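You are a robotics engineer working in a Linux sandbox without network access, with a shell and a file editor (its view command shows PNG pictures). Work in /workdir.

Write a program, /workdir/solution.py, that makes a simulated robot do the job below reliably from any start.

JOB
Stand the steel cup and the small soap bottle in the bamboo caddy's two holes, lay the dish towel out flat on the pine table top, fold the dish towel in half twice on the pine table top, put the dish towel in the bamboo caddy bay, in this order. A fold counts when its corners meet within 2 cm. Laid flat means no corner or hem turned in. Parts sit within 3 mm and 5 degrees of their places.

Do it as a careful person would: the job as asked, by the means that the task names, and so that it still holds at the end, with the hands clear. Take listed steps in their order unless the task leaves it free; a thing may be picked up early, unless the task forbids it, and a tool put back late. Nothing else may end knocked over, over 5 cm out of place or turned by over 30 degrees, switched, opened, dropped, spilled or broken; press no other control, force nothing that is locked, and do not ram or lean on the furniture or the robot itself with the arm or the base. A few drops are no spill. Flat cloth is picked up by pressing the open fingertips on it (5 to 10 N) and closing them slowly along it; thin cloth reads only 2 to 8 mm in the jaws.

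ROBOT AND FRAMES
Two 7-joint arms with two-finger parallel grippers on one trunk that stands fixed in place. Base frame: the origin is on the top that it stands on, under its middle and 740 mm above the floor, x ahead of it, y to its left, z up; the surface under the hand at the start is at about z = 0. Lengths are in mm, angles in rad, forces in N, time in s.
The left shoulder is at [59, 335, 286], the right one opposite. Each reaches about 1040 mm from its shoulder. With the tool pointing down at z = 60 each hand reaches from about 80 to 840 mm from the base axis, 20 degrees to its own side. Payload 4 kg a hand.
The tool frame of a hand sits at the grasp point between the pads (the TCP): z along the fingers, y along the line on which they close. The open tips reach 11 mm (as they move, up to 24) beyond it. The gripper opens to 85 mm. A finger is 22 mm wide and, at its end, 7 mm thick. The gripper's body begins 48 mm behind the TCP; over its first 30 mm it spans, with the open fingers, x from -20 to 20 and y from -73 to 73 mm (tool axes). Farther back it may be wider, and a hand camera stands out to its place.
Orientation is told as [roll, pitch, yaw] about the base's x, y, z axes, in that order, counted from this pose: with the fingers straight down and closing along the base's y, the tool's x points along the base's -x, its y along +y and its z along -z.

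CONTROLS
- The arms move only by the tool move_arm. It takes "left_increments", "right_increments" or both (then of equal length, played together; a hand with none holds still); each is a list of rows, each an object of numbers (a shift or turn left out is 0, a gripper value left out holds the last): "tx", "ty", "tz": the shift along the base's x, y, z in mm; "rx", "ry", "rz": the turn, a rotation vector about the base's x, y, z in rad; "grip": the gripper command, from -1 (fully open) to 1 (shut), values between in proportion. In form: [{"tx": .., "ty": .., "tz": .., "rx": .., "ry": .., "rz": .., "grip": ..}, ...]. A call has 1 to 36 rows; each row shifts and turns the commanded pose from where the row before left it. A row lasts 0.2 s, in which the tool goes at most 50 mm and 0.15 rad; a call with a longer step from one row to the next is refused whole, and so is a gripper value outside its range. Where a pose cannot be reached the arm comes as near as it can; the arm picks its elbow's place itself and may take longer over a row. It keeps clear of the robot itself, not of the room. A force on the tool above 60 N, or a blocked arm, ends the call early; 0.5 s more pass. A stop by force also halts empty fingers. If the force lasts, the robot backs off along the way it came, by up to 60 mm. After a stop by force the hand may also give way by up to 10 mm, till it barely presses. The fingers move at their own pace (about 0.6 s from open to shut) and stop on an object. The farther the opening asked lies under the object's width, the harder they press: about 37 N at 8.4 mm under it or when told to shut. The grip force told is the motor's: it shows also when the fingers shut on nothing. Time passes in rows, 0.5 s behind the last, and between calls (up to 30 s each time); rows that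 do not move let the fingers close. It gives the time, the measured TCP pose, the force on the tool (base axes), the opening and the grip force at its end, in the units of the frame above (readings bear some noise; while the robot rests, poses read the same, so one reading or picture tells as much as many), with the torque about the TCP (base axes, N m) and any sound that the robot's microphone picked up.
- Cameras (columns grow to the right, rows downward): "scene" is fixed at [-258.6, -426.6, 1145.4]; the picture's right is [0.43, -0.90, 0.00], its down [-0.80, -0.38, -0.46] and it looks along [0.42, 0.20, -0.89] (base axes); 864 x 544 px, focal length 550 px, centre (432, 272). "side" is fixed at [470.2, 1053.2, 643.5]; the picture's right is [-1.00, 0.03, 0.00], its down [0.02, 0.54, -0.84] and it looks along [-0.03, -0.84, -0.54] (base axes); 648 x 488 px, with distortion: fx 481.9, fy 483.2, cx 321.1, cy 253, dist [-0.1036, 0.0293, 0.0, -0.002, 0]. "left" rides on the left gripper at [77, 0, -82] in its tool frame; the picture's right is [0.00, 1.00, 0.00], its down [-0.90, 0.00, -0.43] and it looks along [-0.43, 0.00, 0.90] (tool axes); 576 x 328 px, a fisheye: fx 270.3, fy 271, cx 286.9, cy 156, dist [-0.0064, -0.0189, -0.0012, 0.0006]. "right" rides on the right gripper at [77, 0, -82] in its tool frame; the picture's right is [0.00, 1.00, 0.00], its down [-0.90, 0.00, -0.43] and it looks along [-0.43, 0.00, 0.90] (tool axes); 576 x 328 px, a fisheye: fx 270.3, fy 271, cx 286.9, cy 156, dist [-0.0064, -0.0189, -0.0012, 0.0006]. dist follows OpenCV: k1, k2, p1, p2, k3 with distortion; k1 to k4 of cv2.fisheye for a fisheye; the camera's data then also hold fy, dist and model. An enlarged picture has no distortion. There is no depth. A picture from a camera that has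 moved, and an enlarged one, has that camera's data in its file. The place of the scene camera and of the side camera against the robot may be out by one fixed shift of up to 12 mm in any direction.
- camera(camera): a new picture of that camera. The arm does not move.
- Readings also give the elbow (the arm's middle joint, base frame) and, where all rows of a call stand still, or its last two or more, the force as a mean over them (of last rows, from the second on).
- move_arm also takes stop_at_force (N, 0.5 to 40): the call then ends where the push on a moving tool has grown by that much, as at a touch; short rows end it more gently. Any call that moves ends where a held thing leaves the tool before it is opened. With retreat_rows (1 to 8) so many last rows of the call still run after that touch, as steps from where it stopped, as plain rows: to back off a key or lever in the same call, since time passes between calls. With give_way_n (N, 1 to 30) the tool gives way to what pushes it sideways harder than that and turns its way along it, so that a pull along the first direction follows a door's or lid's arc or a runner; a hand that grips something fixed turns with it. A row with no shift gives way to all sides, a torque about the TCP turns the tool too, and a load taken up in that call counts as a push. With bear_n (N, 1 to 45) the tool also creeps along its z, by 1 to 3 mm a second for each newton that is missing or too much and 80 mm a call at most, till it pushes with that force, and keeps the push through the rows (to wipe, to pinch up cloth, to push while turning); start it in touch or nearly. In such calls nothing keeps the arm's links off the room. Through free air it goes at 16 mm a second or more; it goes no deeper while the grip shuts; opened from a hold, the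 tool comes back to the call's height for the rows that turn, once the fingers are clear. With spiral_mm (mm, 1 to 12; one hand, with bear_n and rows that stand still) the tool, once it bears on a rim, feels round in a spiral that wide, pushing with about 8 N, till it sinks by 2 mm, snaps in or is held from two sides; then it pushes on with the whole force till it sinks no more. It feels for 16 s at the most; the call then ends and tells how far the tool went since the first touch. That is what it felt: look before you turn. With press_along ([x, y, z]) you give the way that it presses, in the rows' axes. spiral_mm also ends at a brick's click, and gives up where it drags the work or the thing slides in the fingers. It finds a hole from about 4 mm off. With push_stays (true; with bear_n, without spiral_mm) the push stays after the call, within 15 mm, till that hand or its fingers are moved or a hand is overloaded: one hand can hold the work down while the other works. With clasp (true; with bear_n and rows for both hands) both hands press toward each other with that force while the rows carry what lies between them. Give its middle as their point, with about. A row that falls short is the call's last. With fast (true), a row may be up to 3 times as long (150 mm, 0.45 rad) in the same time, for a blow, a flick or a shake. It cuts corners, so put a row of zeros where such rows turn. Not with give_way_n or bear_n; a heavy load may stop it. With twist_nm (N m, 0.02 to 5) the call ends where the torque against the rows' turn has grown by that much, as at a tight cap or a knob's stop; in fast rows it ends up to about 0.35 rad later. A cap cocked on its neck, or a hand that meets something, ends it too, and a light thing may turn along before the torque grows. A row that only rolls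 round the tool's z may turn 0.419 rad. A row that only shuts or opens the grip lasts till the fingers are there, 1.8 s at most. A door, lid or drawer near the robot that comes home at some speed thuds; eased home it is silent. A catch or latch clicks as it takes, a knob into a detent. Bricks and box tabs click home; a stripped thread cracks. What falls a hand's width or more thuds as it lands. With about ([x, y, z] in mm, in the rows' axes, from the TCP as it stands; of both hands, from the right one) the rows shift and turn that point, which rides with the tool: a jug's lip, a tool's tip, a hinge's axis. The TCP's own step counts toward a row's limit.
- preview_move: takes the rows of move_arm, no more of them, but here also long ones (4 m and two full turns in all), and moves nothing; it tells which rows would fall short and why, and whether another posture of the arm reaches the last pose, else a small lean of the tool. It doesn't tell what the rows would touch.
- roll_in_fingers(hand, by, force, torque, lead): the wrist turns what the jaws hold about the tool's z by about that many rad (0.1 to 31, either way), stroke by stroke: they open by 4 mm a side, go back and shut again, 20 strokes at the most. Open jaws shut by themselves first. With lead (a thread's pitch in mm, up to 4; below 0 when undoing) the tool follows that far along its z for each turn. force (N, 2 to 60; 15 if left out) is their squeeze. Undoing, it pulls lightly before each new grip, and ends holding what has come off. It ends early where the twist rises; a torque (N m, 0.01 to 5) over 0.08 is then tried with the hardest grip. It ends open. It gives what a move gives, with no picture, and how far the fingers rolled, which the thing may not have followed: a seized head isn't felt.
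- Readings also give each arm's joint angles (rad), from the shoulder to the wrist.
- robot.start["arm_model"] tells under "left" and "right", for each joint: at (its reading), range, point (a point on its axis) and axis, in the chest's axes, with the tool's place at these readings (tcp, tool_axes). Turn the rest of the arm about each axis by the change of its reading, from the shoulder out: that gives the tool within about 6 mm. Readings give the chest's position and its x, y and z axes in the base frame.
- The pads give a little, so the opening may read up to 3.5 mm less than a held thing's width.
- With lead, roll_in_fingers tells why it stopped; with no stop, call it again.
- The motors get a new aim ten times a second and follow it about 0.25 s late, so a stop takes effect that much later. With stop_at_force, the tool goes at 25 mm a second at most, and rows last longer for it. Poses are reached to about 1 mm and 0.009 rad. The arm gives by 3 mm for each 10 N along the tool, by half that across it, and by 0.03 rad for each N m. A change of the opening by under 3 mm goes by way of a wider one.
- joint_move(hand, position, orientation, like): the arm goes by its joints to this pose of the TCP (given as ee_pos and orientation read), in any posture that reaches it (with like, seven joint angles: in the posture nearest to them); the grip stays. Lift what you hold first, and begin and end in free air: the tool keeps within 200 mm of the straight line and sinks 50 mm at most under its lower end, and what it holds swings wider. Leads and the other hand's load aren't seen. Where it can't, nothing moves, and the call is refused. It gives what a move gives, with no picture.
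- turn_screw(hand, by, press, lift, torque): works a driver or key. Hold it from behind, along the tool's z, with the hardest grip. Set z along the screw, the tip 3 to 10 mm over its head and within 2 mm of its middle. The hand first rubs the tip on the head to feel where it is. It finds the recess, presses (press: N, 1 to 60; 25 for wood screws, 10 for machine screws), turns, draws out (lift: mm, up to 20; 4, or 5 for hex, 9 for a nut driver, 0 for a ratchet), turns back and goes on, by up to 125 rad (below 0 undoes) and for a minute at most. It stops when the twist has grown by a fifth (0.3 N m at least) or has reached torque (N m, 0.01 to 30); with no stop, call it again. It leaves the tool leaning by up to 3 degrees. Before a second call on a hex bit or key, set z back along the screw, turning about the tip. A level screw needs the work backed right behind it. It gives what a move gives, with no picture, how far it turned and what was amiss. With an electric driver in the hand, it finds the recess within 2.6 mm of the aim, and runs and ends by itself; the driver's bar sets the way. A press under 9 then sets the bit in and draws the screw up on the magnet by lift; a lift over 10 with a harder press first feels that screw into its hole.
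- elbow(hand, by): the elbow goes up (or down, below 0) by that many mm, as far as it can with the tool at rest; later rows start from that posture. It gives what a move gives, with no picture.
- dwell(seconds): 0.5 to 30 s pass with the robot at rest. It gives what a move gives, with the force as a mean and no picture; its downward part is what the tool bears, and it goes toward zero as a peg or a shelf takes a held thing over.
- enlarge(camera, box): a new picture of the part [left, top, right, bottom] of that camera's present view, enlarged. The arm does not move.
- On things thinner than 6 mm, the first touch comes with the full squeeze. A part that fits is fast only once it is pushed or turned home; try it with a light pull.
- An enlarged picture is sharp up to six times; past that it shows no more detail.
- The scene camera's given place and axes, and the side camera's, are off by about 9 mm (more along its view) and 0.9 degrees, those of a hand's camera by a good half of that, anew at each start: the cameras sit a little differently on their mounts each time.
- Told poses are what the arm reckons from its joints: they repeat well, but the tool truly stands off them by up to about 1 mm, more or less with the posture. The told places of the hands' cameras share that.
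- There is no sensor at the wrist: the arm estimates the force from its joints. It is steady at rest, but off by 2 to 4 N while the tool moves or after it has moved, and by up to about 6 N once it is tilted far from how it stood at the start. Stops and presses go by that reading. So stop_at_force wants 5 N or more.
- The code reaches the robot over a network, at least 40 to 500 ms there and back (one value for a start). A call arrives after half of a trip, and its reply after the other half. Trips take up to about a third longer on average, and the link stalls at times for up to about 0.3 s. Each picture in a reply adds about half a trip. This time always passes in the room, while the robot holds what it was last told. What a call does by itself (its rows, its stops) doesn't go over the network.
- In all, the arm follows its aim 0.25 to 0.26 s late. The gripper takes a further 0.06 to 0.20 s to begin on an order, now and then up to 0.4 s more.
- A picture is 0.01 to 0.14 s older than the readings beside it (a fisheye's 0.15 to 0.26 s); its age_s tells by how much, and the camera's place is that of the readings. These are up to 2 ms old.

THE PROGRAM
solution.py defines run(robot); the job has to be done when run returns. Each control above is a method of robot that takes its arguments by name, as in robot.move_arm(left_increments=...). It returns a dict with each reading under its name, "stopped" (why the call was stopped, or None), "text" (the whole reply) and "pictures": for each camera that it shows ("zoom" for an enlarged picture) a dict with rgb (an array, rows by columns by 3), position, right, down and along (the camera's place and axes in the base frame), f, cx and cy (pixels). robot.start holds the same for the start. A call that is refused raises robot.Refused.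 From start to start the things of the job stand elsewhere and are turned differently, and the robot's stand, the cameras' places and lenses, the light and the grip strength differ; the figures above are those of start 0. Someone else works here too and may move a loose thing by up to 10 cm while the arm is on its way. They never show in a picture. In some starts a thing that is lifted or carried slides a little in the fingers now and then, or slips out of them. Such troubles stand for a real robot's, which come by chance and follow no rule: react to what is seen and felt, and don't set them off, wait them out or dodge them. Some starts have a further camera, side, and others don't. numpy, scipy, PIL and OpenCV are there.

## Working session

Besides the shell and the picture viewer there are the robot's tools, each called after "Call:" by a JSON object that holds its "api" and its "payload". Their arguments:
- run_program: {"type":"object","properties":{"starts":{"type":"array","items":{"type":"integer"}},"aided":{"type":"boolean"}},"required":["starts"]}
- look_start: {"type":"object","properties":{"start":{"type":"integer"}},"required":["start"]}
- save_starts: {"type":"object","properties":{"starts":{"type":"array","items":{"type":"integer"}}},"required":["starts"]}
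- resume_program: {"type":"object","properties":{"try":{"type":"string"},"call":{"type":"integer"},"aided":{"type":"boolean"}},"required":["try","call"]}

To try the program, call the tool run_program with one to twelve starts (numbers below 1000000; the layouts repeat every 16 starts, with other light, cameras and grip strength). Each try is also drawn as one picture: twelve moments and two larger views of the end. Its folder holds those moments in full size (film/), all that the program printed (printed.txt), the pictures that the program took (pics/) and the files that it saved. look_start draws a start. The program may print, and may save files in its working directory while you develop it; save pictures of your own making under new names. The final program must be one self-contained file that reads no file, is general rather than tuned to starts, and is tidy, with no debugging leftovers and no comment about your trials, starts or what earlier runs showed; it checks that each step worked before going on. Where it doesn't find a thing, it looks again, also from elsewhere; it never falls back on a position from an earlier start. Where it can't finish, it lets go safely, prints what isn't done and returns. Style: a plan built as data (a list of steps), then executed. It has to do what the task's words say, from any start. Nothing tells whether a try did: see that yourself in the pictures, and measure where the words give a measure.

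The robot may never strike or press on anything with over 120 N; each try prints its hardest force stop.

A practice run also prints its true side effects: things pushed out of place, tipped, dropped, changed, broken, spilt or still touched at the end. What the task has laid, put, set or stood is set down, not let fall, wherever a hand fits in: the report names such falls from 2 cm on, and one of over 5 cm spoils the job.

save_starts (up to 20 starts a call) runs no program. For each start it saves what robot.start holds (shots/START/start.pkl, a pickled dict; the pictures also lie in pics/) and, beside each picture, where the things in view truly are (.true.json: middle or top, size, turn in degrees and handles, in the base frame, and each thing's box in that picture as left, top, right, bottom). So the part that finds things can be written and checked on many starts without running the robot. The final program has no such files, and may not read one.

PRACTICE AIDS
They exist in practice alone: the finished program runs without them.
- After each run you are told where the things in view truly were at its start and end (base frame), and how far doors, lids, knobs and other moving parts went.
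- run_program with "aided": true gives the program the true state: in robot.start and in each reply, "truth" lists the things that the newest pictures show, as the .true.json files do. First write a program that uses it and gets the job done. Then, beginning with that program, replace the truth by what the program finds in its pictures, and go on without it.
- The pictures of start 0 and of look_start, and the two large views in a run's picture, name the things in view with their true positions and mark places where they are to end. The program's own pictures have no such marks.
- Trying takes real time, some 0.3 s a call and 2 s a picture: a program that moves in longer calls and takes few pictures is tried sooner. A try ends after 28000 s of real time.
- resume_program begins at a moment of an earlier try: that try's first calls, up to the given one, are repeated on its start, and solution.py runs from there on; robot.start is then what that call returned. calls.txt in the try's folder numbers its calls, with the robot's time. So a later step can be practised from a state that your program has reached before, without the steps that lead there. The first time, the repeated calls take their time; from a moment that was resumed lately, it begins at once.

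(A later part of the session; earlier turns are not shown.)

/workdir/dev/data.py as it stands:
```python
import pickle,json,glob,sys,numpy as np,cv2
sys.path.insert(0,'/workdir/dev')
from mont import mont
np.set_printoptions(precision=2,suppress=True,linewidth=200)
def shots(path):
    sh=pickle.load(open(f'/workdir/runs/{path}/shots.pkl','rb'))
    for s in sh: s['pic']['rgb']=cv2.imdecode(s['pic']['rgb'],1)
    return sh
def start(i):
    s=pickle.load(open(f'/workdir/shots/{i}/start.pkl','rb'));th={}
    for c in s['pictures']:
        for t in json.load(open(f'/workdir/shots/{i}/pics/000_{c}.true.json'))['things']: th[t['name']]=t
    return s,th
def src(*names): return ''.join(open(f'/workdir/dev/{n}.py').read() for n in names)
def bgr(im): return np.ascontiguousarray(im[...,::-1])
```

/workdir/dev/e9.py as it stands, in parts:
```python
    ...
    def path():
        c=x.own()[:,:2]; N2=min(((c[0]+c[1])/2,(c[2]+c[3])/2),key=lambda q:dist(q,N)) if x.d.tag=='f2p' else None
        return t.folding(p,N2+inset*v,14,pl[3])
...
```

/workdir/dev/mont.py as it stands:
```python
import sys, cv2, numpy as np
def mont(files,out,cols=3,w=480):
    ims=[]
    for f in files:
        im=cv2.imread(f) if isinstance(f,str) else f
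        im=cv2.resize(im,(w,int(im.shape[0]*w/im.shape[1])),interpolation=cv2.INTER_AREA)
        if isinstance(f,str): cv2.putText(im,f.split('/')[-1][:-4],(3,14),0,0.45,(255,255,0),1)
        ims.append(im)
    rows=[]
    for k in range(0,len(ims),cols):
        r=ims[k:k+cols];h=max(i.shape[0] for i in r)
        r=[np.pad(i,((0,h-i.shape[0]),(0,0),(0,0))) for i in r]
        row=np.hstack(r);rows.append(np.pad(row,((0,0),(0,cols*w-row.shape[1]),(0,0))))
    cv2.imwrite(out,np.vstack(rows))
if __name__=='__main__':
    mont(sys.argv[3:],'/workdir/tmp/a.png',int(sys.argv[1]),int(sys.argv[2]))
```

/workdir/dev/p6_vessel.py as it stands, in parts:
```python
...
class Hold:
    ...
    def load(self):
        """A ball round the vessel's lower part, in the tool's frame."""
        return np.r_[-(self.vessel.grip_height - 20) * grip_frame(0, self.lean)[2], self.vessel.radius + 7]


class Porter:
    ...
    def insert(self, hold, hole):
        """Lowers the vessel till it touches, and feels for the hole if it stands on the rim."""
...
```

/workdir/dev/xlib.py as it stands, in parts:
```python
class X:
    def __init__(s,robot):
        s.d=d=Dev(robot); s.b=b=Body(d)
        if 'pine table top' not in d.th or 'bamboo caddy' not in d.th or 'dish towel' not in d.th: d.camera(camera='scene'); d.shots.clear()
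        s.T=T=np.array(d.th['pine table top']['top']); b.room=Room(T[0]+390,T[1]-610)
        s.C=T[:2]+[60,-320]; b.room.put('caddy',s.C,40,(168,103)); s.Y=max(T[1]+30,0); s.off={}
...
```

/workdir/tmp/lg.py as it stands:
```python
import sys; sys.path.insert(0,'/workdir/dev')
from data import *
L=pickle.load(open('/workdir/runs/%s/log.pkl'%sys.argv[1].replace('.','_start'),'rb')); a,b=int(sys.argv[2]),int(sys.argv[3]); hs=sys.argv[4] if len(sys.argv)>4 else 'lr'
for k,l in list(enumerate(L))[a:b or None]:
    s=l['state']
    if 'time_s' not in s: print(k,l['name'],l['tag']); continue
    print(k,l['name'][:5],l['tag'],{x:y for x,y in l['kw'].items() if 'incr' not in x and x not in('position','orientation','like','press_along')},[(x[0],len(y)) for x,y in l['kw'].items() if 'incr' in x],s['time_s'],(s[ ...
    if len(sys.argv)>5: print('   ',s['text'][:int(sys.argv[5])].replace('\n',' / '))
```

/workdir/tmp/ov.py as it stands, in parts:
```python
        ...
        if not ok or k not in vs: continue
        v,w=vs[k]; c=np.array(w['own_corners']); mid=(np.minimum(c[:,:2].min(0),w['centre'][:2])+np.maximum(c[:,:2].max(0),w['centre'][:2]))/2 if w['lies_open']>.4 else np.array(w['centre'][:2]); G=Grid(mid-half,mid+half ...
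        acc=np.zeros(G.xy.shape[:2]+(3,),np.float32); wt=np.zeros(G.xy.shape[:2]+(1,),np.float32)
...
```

View /workdir/tmp/a.png

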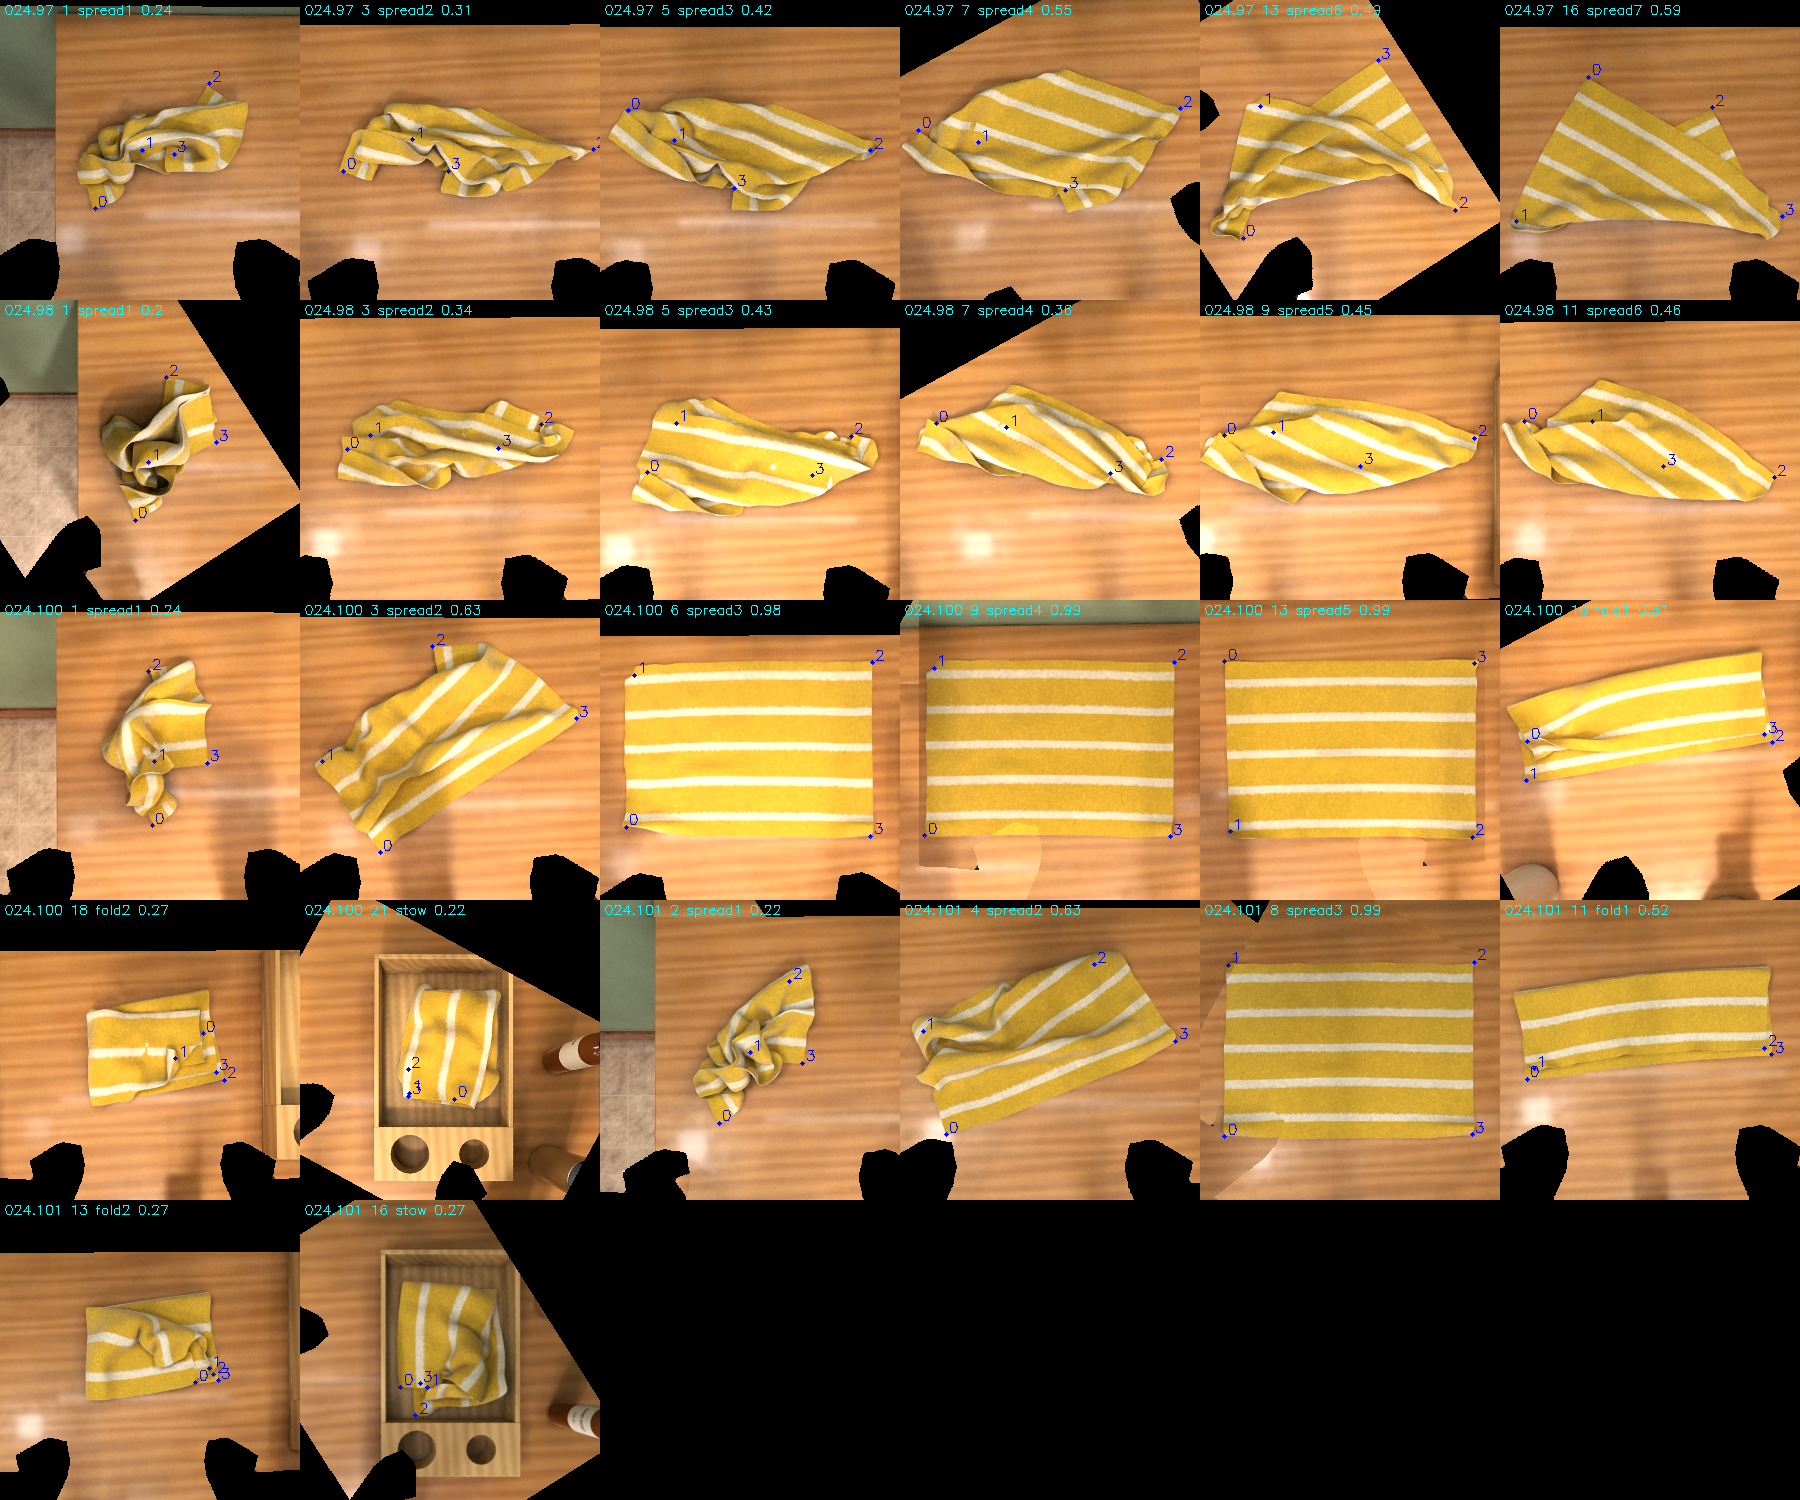

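```bash
cd /workdir; cat > tmp/n.sh <<'E'
#!/bin/bash
# brief notes: n.sh run starts...
r=$1; shift; for s in "$@"; do echo "## $s"; grep -v -E '^(gap|   A|taut|hang)' runs/${r}_start$s/notes.txt | sed -E 's/^== ([a-z0-9]+) call ([0-9]+) [0-9]+ .* o ([0-9.]+) .*/\n\1@\2 \3/; s/^take (.)[a-z]+ \[[^]]*\] /\1 /; s/spread/s/' | tr '\n' '~' | sed 's/~~/\n/g; s/~/; /g' | tr -s ' '; echo; done
E
chmod +x tmp/n.sh; tmp/n.sh 024 105 107 108 109 110 111; python3 tmp/ov.py 7 260 250 024.105 024.107 024.108:s1,s2,s3 024.109 024.110 024.111
```

```text
## 105
{'rounds': 8, 'pull': 330, 'pullz': 160, 'sweep': 3.5, 'brush': 1.5, 'inset2': 55, 'stow': 46, 'stowz': 6}
s1@6 0.22; pull right [444. -76.]; r 0.3 0 [-9. 0.]
s2@21 0.4; pull right [ 480. -211.]; r 0.3 0 [-7. 0.]
s3@38 0.47; lay far 0.9; l -1.5 -0.25 [-6. 6.]; r 1.9 0.55 None; TROUBLE the towel has moved
s4@56 0.47; lay far 0.9; l -1.5 -0.25 [-4. -2.]; r 1.7 0.25 [-6. 13.]
s5@90 0.61; lay far 0.9; l 1.3 0 [-1. 0.]; r 1.0 -0.5 [14. 11.]
s6@119 0.96; brush [ 286. -192.]
s7@132 0.99; l 1.5 0 [-1. -3.]; r 1.5 0 [1. 0.]
fold1@154 0.51; r 3.0 -0.25 [ 1. -1.]
fold2@170 0.31; r -0.3 0 [-3. 3.]
stow@186 0.24; 
## 107
{'rounds': 8, 'pull': 380, 'pullz': 160, 'sweep': 3.5, 'brush': 1.5, 'inset2': 72, 'stow': 46, 'stowz': 6}
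s1@5 0.29; pull right [ 464. -143.]; r -1.6 0 [ 3. -2.]
s2@20 0.6; lay near 0.9; l -1.0 0 [2. 1.]; r 2.5 -0.25 [-12. -12.]
s3@55 0.98; brush [618. 210.]
s4@66 1.0; lay far 0.9; l -1.2 0.55 [0. 0.]; r 1.1 0.3 [3. 0.]
s5@104 0.99; brush [270. 209.]
s6@118 1.0; l -1.3 0 [ 0. -1.]; r -1.3 0 [ 0. 14.]; END the left hand fell short of [162. 199. 35.]; 
## 108
{'rounds': 8, 'pull': 380, 'pullz': 90, 'sweep': 3.5, 'brush': 1.5, 'inset2': 55, 'stow': 56, 'stowz': 18}
s1@6 0.21; pull right [503. 64.]; r 0.7 0.5 [ 2. -1.]
s2@22 0.35; pull right [ 476. -105.]; r 1.8 -0.3 [ 3. -2.]
s3@35 0.38; pull left [480. 496.]; l 1.1 0 [-1. 1.]
s4@49 0.42; pull right [480. -74.]; r -0.0 0 [2. 0.]
s5@63 0.44; pull left [479. 516.]; l -1.0 0 [0. 0.]; TROUBLE stopped in row 8 (left hand): the held thing left the tool; the commanded pose is now the measured one
s6@74 0.44; TROUBLE no side of the towel is in reach
s7@77 0.44; TROUBLE no side of the towel is in reach
s8@80 0.44; TROUBLE no side of the towel is in reach; END the towel does not lie flat; 
## 109
{'rounds': 8, 'pull': 380, 'pullz': 90, 'sweep': 3.5, 'brush': 1.5, 'inset2': 72, 'stow': 56, 'stowz': 6}
s1@6 0.25; pull right [ 477. -204.]; r 0.1 0 [-6. 3.]
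s2@22 0.78; lay far 0.9; l -0.9 -0.5 [-9. 11.]; r -0.7 0.3 [4. 3.]
s3@58 0.99; brush [283. 202.]
s4@74 0.99; l 1.7 0 [ 4. -2.]; r -1.5 0 None; END the towel has moved; 
## 110
{'rounds': 8, 'pull': 330, 'pullz': 160, 'sweep': 3.5, 'brush': 1.5, 'inset2': 55, 'stow': 46, 'stowz': 18}
s1@5 0.2; pull right [456. 105.]; r 1.5 0.5 [ 2. -3.]
s2@21 0.59; lay far 0.6; l -1.2 0 [-3. 3.]; r -0.1 0.55 [1. 0.]
s3@46 0.6; lay far 0.9; l -1.2 0 [3. 0.]; r -1.1 0 [-6. 8.]
s4@71 0.58; lay far 0.9; l -2.1 0 [1. 0.]; r 1.7 0 [ 1. -3.]; TROUBLE the arms have no room to go on
s5@92 0.57; lay far 0.9; l -2.0 0 [0. 1.]; r 1.7 0 [ 1. -2.]
s6@115 0.83; lay far 0.6; l -1.5 0 [-6. -2.]; r -1.6 0 [3. 7.]; TROUBLE the towel is not in the fingers
s7@136 0.79; lay far 0.9; l -1.2 -0.3 [-10. -2.]; r -1.5 0 [-2. -3.]
s8@158 0.97; brush [575. 283.]; END the towel does not lie flat; 
## 111
{'rounds': 8, 'pull': 330, 'pullz': 160, 'sweep': 2.0, 'brush': 1.5, 'inset2': 72, 'stow': 46, 'stowz': 18}
s1@6 0.21; pull right [460. 61.]; r 1.7 0.25 [0. 2.]
s2@27 0.44; pull right [471. -91.]; r -0.2 0 [-6. 6.]
s3@42 0.63; lay near 0.9; l -1.1 0 [-1. 3.]; r -0.4 0 [-14. 5.]
s4@69 0.97; brush [ 344. -212.]; TROUBLE the arms would meet; END the arms would meet; 
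35
```

View /workdir/tmp/a.png

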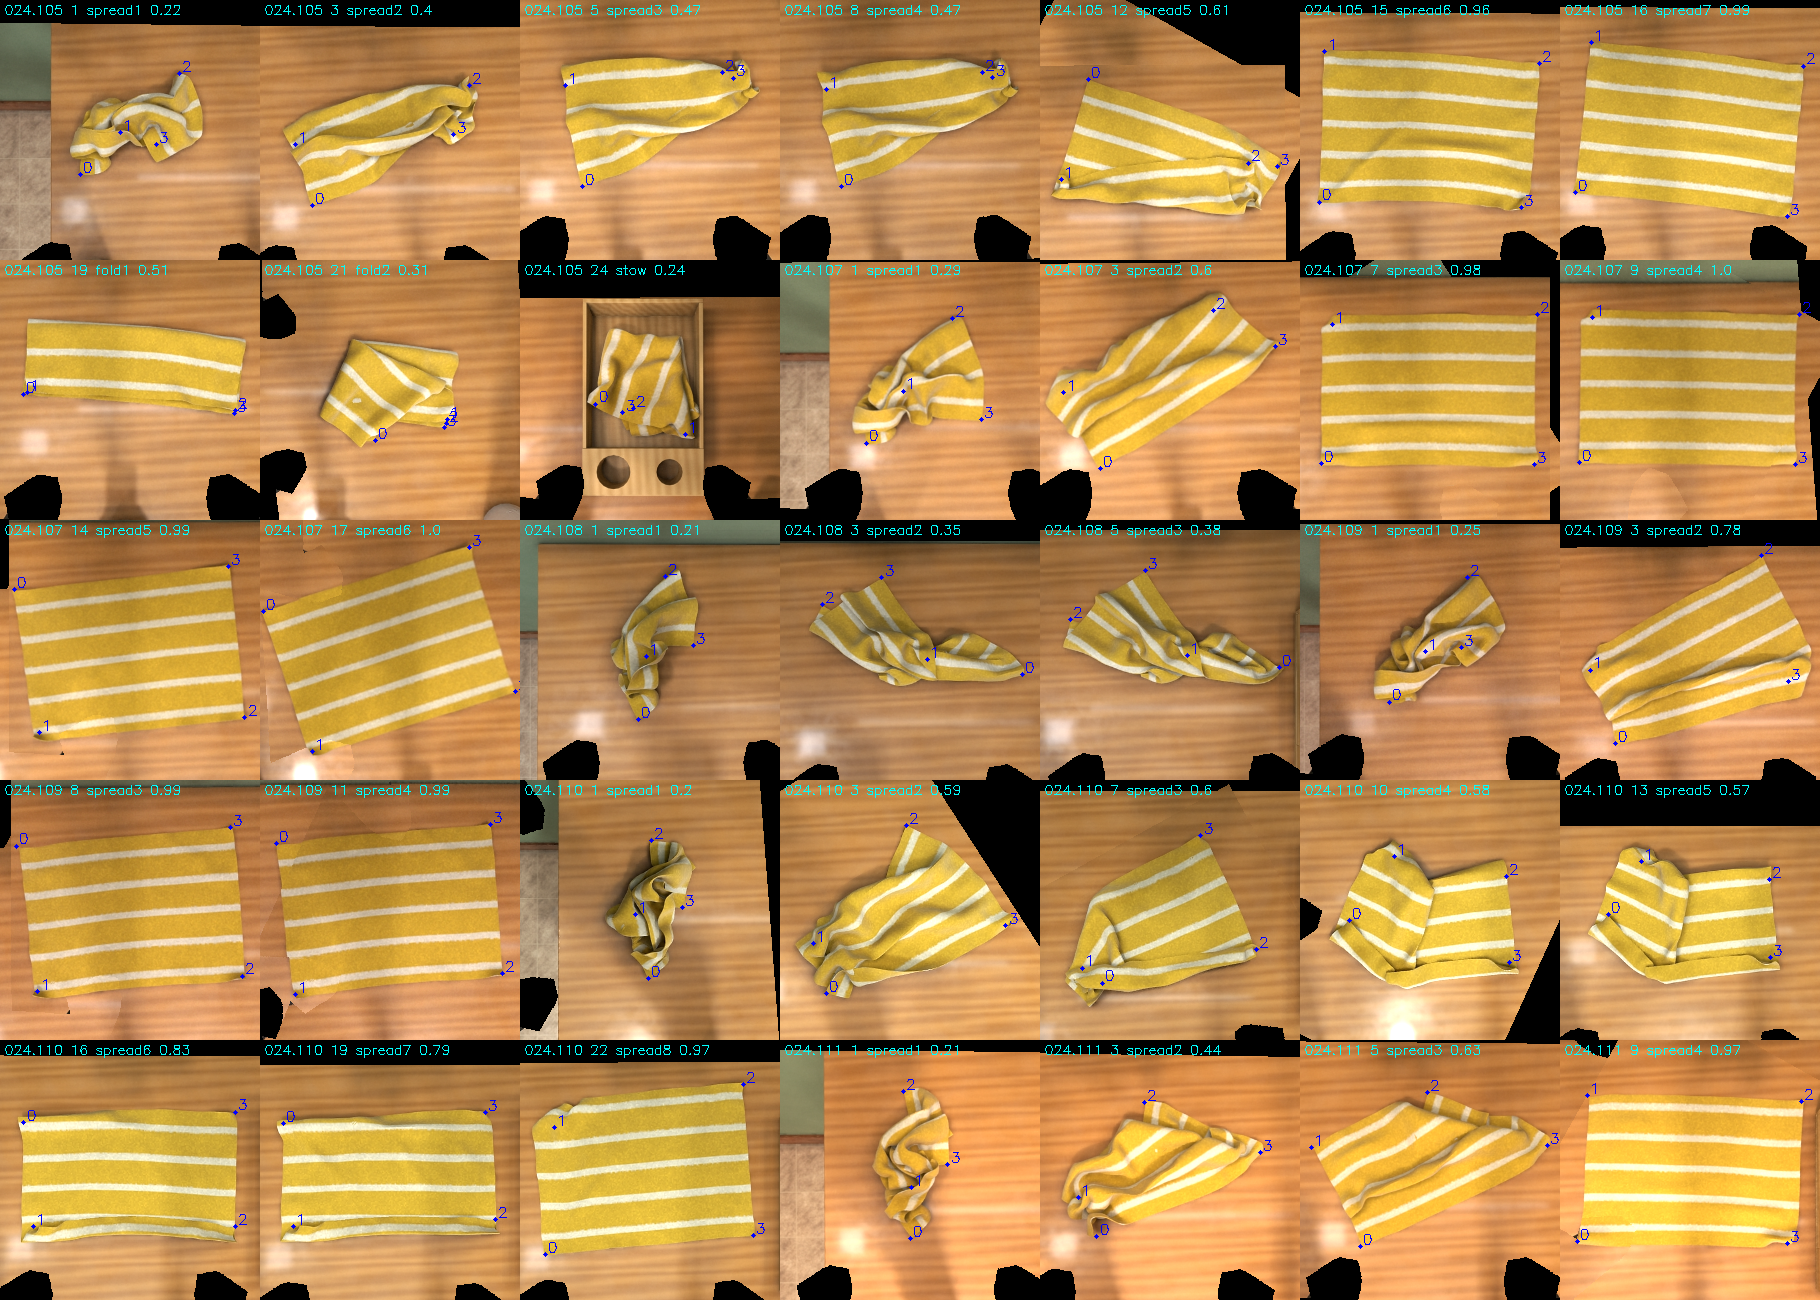

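```bash
cd /workdir; cat > tmp/mv.py <<'E'
import sys; sys.path.insert(0,'/workdir/dev')
from data import *
for a in sys.argv[1:]:
    r,_,rng=a.partition(':'); sh=pickle.load(open(f"/workdir/runs/{r.replace('.','_start')}/shots.pkl",'rb')); lo,hi=map(int,rng.split('-')); last=None
    for k,s in list(enumerate(sh))[lo:hi+1]:
        w=[t for t in s['truth'] or [] if t['name']=='dish towel']
        if not w: continue
        c=np.array(w[0]['own_corners']).astype(int); st=s['state']
        print(r,k,s['tag'],s['cam'][0],(c if last is None else np.c_[(c-last)[:,:2],c[:,2]]).tolist(),*[f"{h[0]}{np.round(st[h+'_ee_pos']).astype(int).tolist()}g{st[h+'_finger_gap']}" for h in('left','right') if st[h+'_ee_pos'][2]<130]); last=c
E
python3 tmp/mv.py 010.0:4-9 024.101:8-13 024.105:16-21 024.107:17-19; grep -h gap runs/024_start{100,101,105}/notes.txt | tr '\n' ' '; python3 tmp/lg.py 024.101 51 70
```

```text
010.0 4 f1t l [[248, 151, 1], [498, 285, 1], [696, -68, 6], [449, -194, 1]] l[496, 268, 117]g85.3
010.0 5 f1t r [[9, 18, 1], [-4, -5, 1], [2, -4, 7], [-11, 2, 1]] l[498, 268, 26]g2.0 r[654, -10, 107]g85.3
010.0 6 f1p s [[6, -8, 1], [8, 2, 1], [-9, 10, 7], [32, 4, 1]] l[498, 268, 26]g1.7 r[678, -49, 28]g2.0
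010.0 7 f1v l [[2, 0, 1], [-161, -103, 60], [-172, -91, 32], [0, 0, 1]] l[308, 169, 55]g0.9 r[500, -156, 51]g2.0
010.0 8 f1v r [[0, 0, 1], [0, 0, 60], [0, 0, 32], [0, 0, 1]] l[308, 169, 55]g0.9 r[500, -156, 51]g2.0
010.0 9 f1 l [[-8, -6, 1], [-80, -28, 4], [-50, -39, 15], [-14, -10, 1]]
024.101 8 spread3 l [[333, 207, 1], [619, 202, 1], [624, -208, 2], [337, -205, 1]]
024.101 9  l [[0, 0, 1], [0, 0, 1], [0, 0, 2], [0, 0, 1]] l[608, 190, 117]g85.3
024.101 10  r [[-2, 5, 1], [-35, -6, 8], [14, 21, 2], [7, 3, 1]] l[583, 189, 33]g2.7 r[601, -192, 117]g85.3
024.101 11 fold1 l [[-28, -2, 1], [-263, 3, 18], [-283, 1, 12], [0, 5, 1]]
024.101 12  r [[0, 0, 1], [0, 0, 18], [0, 0, 12], [0, 0, 1]] r[329, 200, 116]g85.3
024.101 13 fold2 l [[46, -396, 10], [51, -408, 34], [7, -30, 3], [8, -27, 1]]
024.105 16 spread7 l [[298, 198, 8], [587, 167, 1], [542, -242, 3], [253, -210, 6]]
024.105 17  l [[0, 0, 8], [0, 0, 1], [0, 0, 3], [0, 0, 6]] l[569, 154, 117]g85.3
024.105 18  r [[0, 0, 7], [-43, -2, 10], [1, 0, 2], [1, 1, 6]] l[543, 154, 35]g2.4 r[524, -228, 117]g85.3
024.105 19 fold1 l [[-7, -1, 4], [-249, 24, 12], [-283, 31, 11], [0, 0, 1]]
024.105 20  r [[0, 0, 4], [0, 0, 12], [0, 0, 11], [0, 0, 1]] r[314, 181, 116]g85.3
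024.105 21 fold2 l [[-64, -274, 1], [-27, -405, 11], [0, -3, 11], [-1, -1, 1]]
024.107 17 spread6 l [[450, 307, 6], [182, 213, 19], [296, -178, 6], [573, -90, 15]]
024.107 18  l [[0, 0, 6], [0, 0, 19], [0, 0, 6], [0, 0, 15]] l[439, 288, 116]g85.1
024.107 19  r [[-35, -29, 33], [1, 4, 19], [10, 3, 6], [4, 25, 15]] l[415, 279, 35]g2.6 r[557, -77, 117]g85.1
gap 2.8 gap 2.0 gap 2.8 gap 2.5 gap 2.0 gap 2.8 gap 1.7 gap 3.1 gap 3.6 gap 2.4 gap 2.4 gap 2.4 gap 2.7 gap 2.4 gap 2.7 gap 3.2 gap 2.0 gap 3.6 gap 3.2 gap 4.1 gap 11.6 gap 2.4 gap 2.4 gap 2.4 gap 2.4 gap 2.4 gap 2.4 51 move_  {} [('l', 3)] 111.1  |l [608, 190, 117] F[0, 0, -2] g85.3,0.0 |r [460, -310, 180] F[0, 1, 0] g85.3,0.0
52 enlarge 
53 move_  {} [('l', 3)] 112.7  |l [606, 190, 40] F[2, 0, 0] g49.1,0.0 |r [460, -310, 180] F[0, 0, 0] g85.3,0.1
54 move_  {'stop_at_force': 6} [('l', 6)] 114.6 stopped in row 6 (left hand): the force on the tool changed by as much |l [608, 189, 23] F[0, -1, 0] g49.1,0.0 |r [460, -310, 180] F[1, 0, 0] g85.3,0.0
55 move_  {'bear_n': 7} [('l', 10)] 117.3  |l [586, 189, 26] F[4, -1, 6] g2.7,36.3 |r [460, -310, 180] F[0, 0, -1] g85.3,0.0
56 move_  {} [('l', 3)] 118.5  |l [583, 189, 33] F[2, 0, -2] g2.7,36.6 |r [460, -310, 180] F[0, 0, 0] g85.3,0.1
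57 joint  {'hand': 'right'} [] 121.1  |l [583, 189, 33] F[2, 1, -1] g2.7,36.9 |r [602, -192, 117] F[0, -2, -2] g85.3,0.1
58 move_  {} [('r', 3)] 122.4  |l [583, 189, 33] F[2, 1, -1] g2.7,35.8 |r [601, -192, 117] F[0, -2, -2] g85.3,0.2
59 enlarge 
60 move_  {} [('r', 3)] 124.3  |l [583, 189, 33] F[2, 1, -1] g2.7,37.0 |r [616, -178, 40] F[1, 0, -1] g49.1,0.1
61 move_  {'stop_at_force': 6} [('r', 6)] 126.6 stopped in row 6 (right hand): the force on the tool changed by as muc |l [583, 189, 33] F[2, 2, -1] g2.7,36.3 |r [617, -178, 23] F[0, 0, 0] g49.7,1.1
62 move_  {'bear_n': 7} [('r', 10)] 129.2  |l [583, 189, 33] F[2, 2, 0] g2.7,36.4 |r [595, -178, 26] F[2, 1, 8] g6.5,4.0
63 move_  {} [('r', 3)] 130.5  |l [583, 189, 33] F[1, 2, 0] g2.7,36.8 |r [592, -178, 32] F[0, 0, 0] g2.4,37.0
64 move_  {} [('l', 21), ('r', 21)] 135.3  |l [375, 193, 34] F[1, 0, -1] g2.7,37.5 |r [392, -180, 35] F[2, -1, -1] g2.4,36.7
65 move_  {} [('l', 4), ('r', 4)] 141.8  |l [376, 193, 34] F[1, 1, -1] g48.1,0.1 |r [392, -180, 35] F[3, -2, 0] g48.3,0.1
66 move_  {} [('l', 10), ('r', 10)] 144.5  |l [314, 193, 26] F[2, -2, -2] g48.1,0.0 |r [330, -180, 26] F[0, 0, -2] g48.3,0.0
67 move_  {} [('l', 4), ('r', 4)] 145.9  |l [313, 193, 96] F[1, 0, -2] g84.8,0.0 |r [331, -180, 96] F[-1, 0, -1] g85.3,0.0
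68 move_  {} [('r', 7)] 148.0  |l [314, 193, 96] F[1, 0, -1] g84.8,0.1 |r [460, -310, 180] F[1, -1, -1] g85.3,0.2
69 move_  {} [('l', 14)] 151.5  |l [252, 0, 303] F[1, 0, -1] g84.8,0.1 |r [460, -310, 180] F[1, -1, -1] g85.3,0.0
```

```bash
cd /workdir; ls; ls dev tmp | head -100; wc -l dev/*.py
```

```text
dev
pics
runs
shots
solution.py
start0
tmp
dev:
b.sh
base0.py
data.py
devlib.py
e1.py
e10.py
e11.py
e12.py
e13.py
e14.py
e15.py
e16.py
e17.py
e18.py
e19.py
e2.py
e20.py
e21.py
e3.py
e4.py
e5.py
e6.py
e7.py
e8.py
e9.py
mk.sh
mock.py
mont.py
p0_head.py
p1_motion.py
p2_view.py
p3_find.py
p4_cloth.py
p5_eyes.py
p6_vessel.py
p7_old.py
p7_towel.py
xlib.py

tmp:
a.png
an11.py
b.png
b1.py
b2.py
b3.py
b4.py
cz.py
ears.py
f1.py
f2.py
fl.py
ik.py
kin.py
lay.py
lg.py
m1.py
m2.py
m3.py
m4.py
m5.py
m6.py
m7.py
mo.pkl
mv.py
n.sh
offs.pkl
ov.py
raw.py
scenes0.png
scenes12.png
scenes16.png
scenes4.png
scenes8.png
show.py
t1.py
t10.py
t11.py
t12.py
t13.py
t14.py
t15.py
t16.py
t17.py
t18.py
t2.py
t3.py
t4.py
t5.py
t6.py
t7.py
t8.py
t9.py
tri.py
tv.py
tv2.py
tz.py
v.py
views.py
    43 dev/base0.py
    15 dev/data.py
    30 dev/devlib.py
    22 dev/e1.py
    33 dev/e10.py
    39 dev/e11.py
    15 dev/e12.py
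    18 dev/e13.py
    13 dev/e14.py
    10 dev/e15.py
    19 dev/e16.py
    16 dev/e17.py
    12 dev/e18.py
    31 dev/e19.py
    26 dev/e2.py
    13 dev/e20.py
    31 dev/e21.py
    20 dev/e3.py
    48 dev/e4.py
    36 dev/e5.py
    21 dev/e6.py
    12 dev/e7.py
    18 dev/e8.py
    88 dev/e9.py
    43 dev/mock.py
    16 dev/mont.py
   102 dev/p0_head.py
   390 dev/p1_motion.py
   216 dev/p2_view.py
   161 dev/p3_find.py
   157 dev/p4_cloth.py
   148 dev/p5_eyes.py
   157 dev/p6_vessel.py
   287 dev/p7_old.py
   459 dev/p7_towel.py
    78 dev/xlib.py
  2843 total
```

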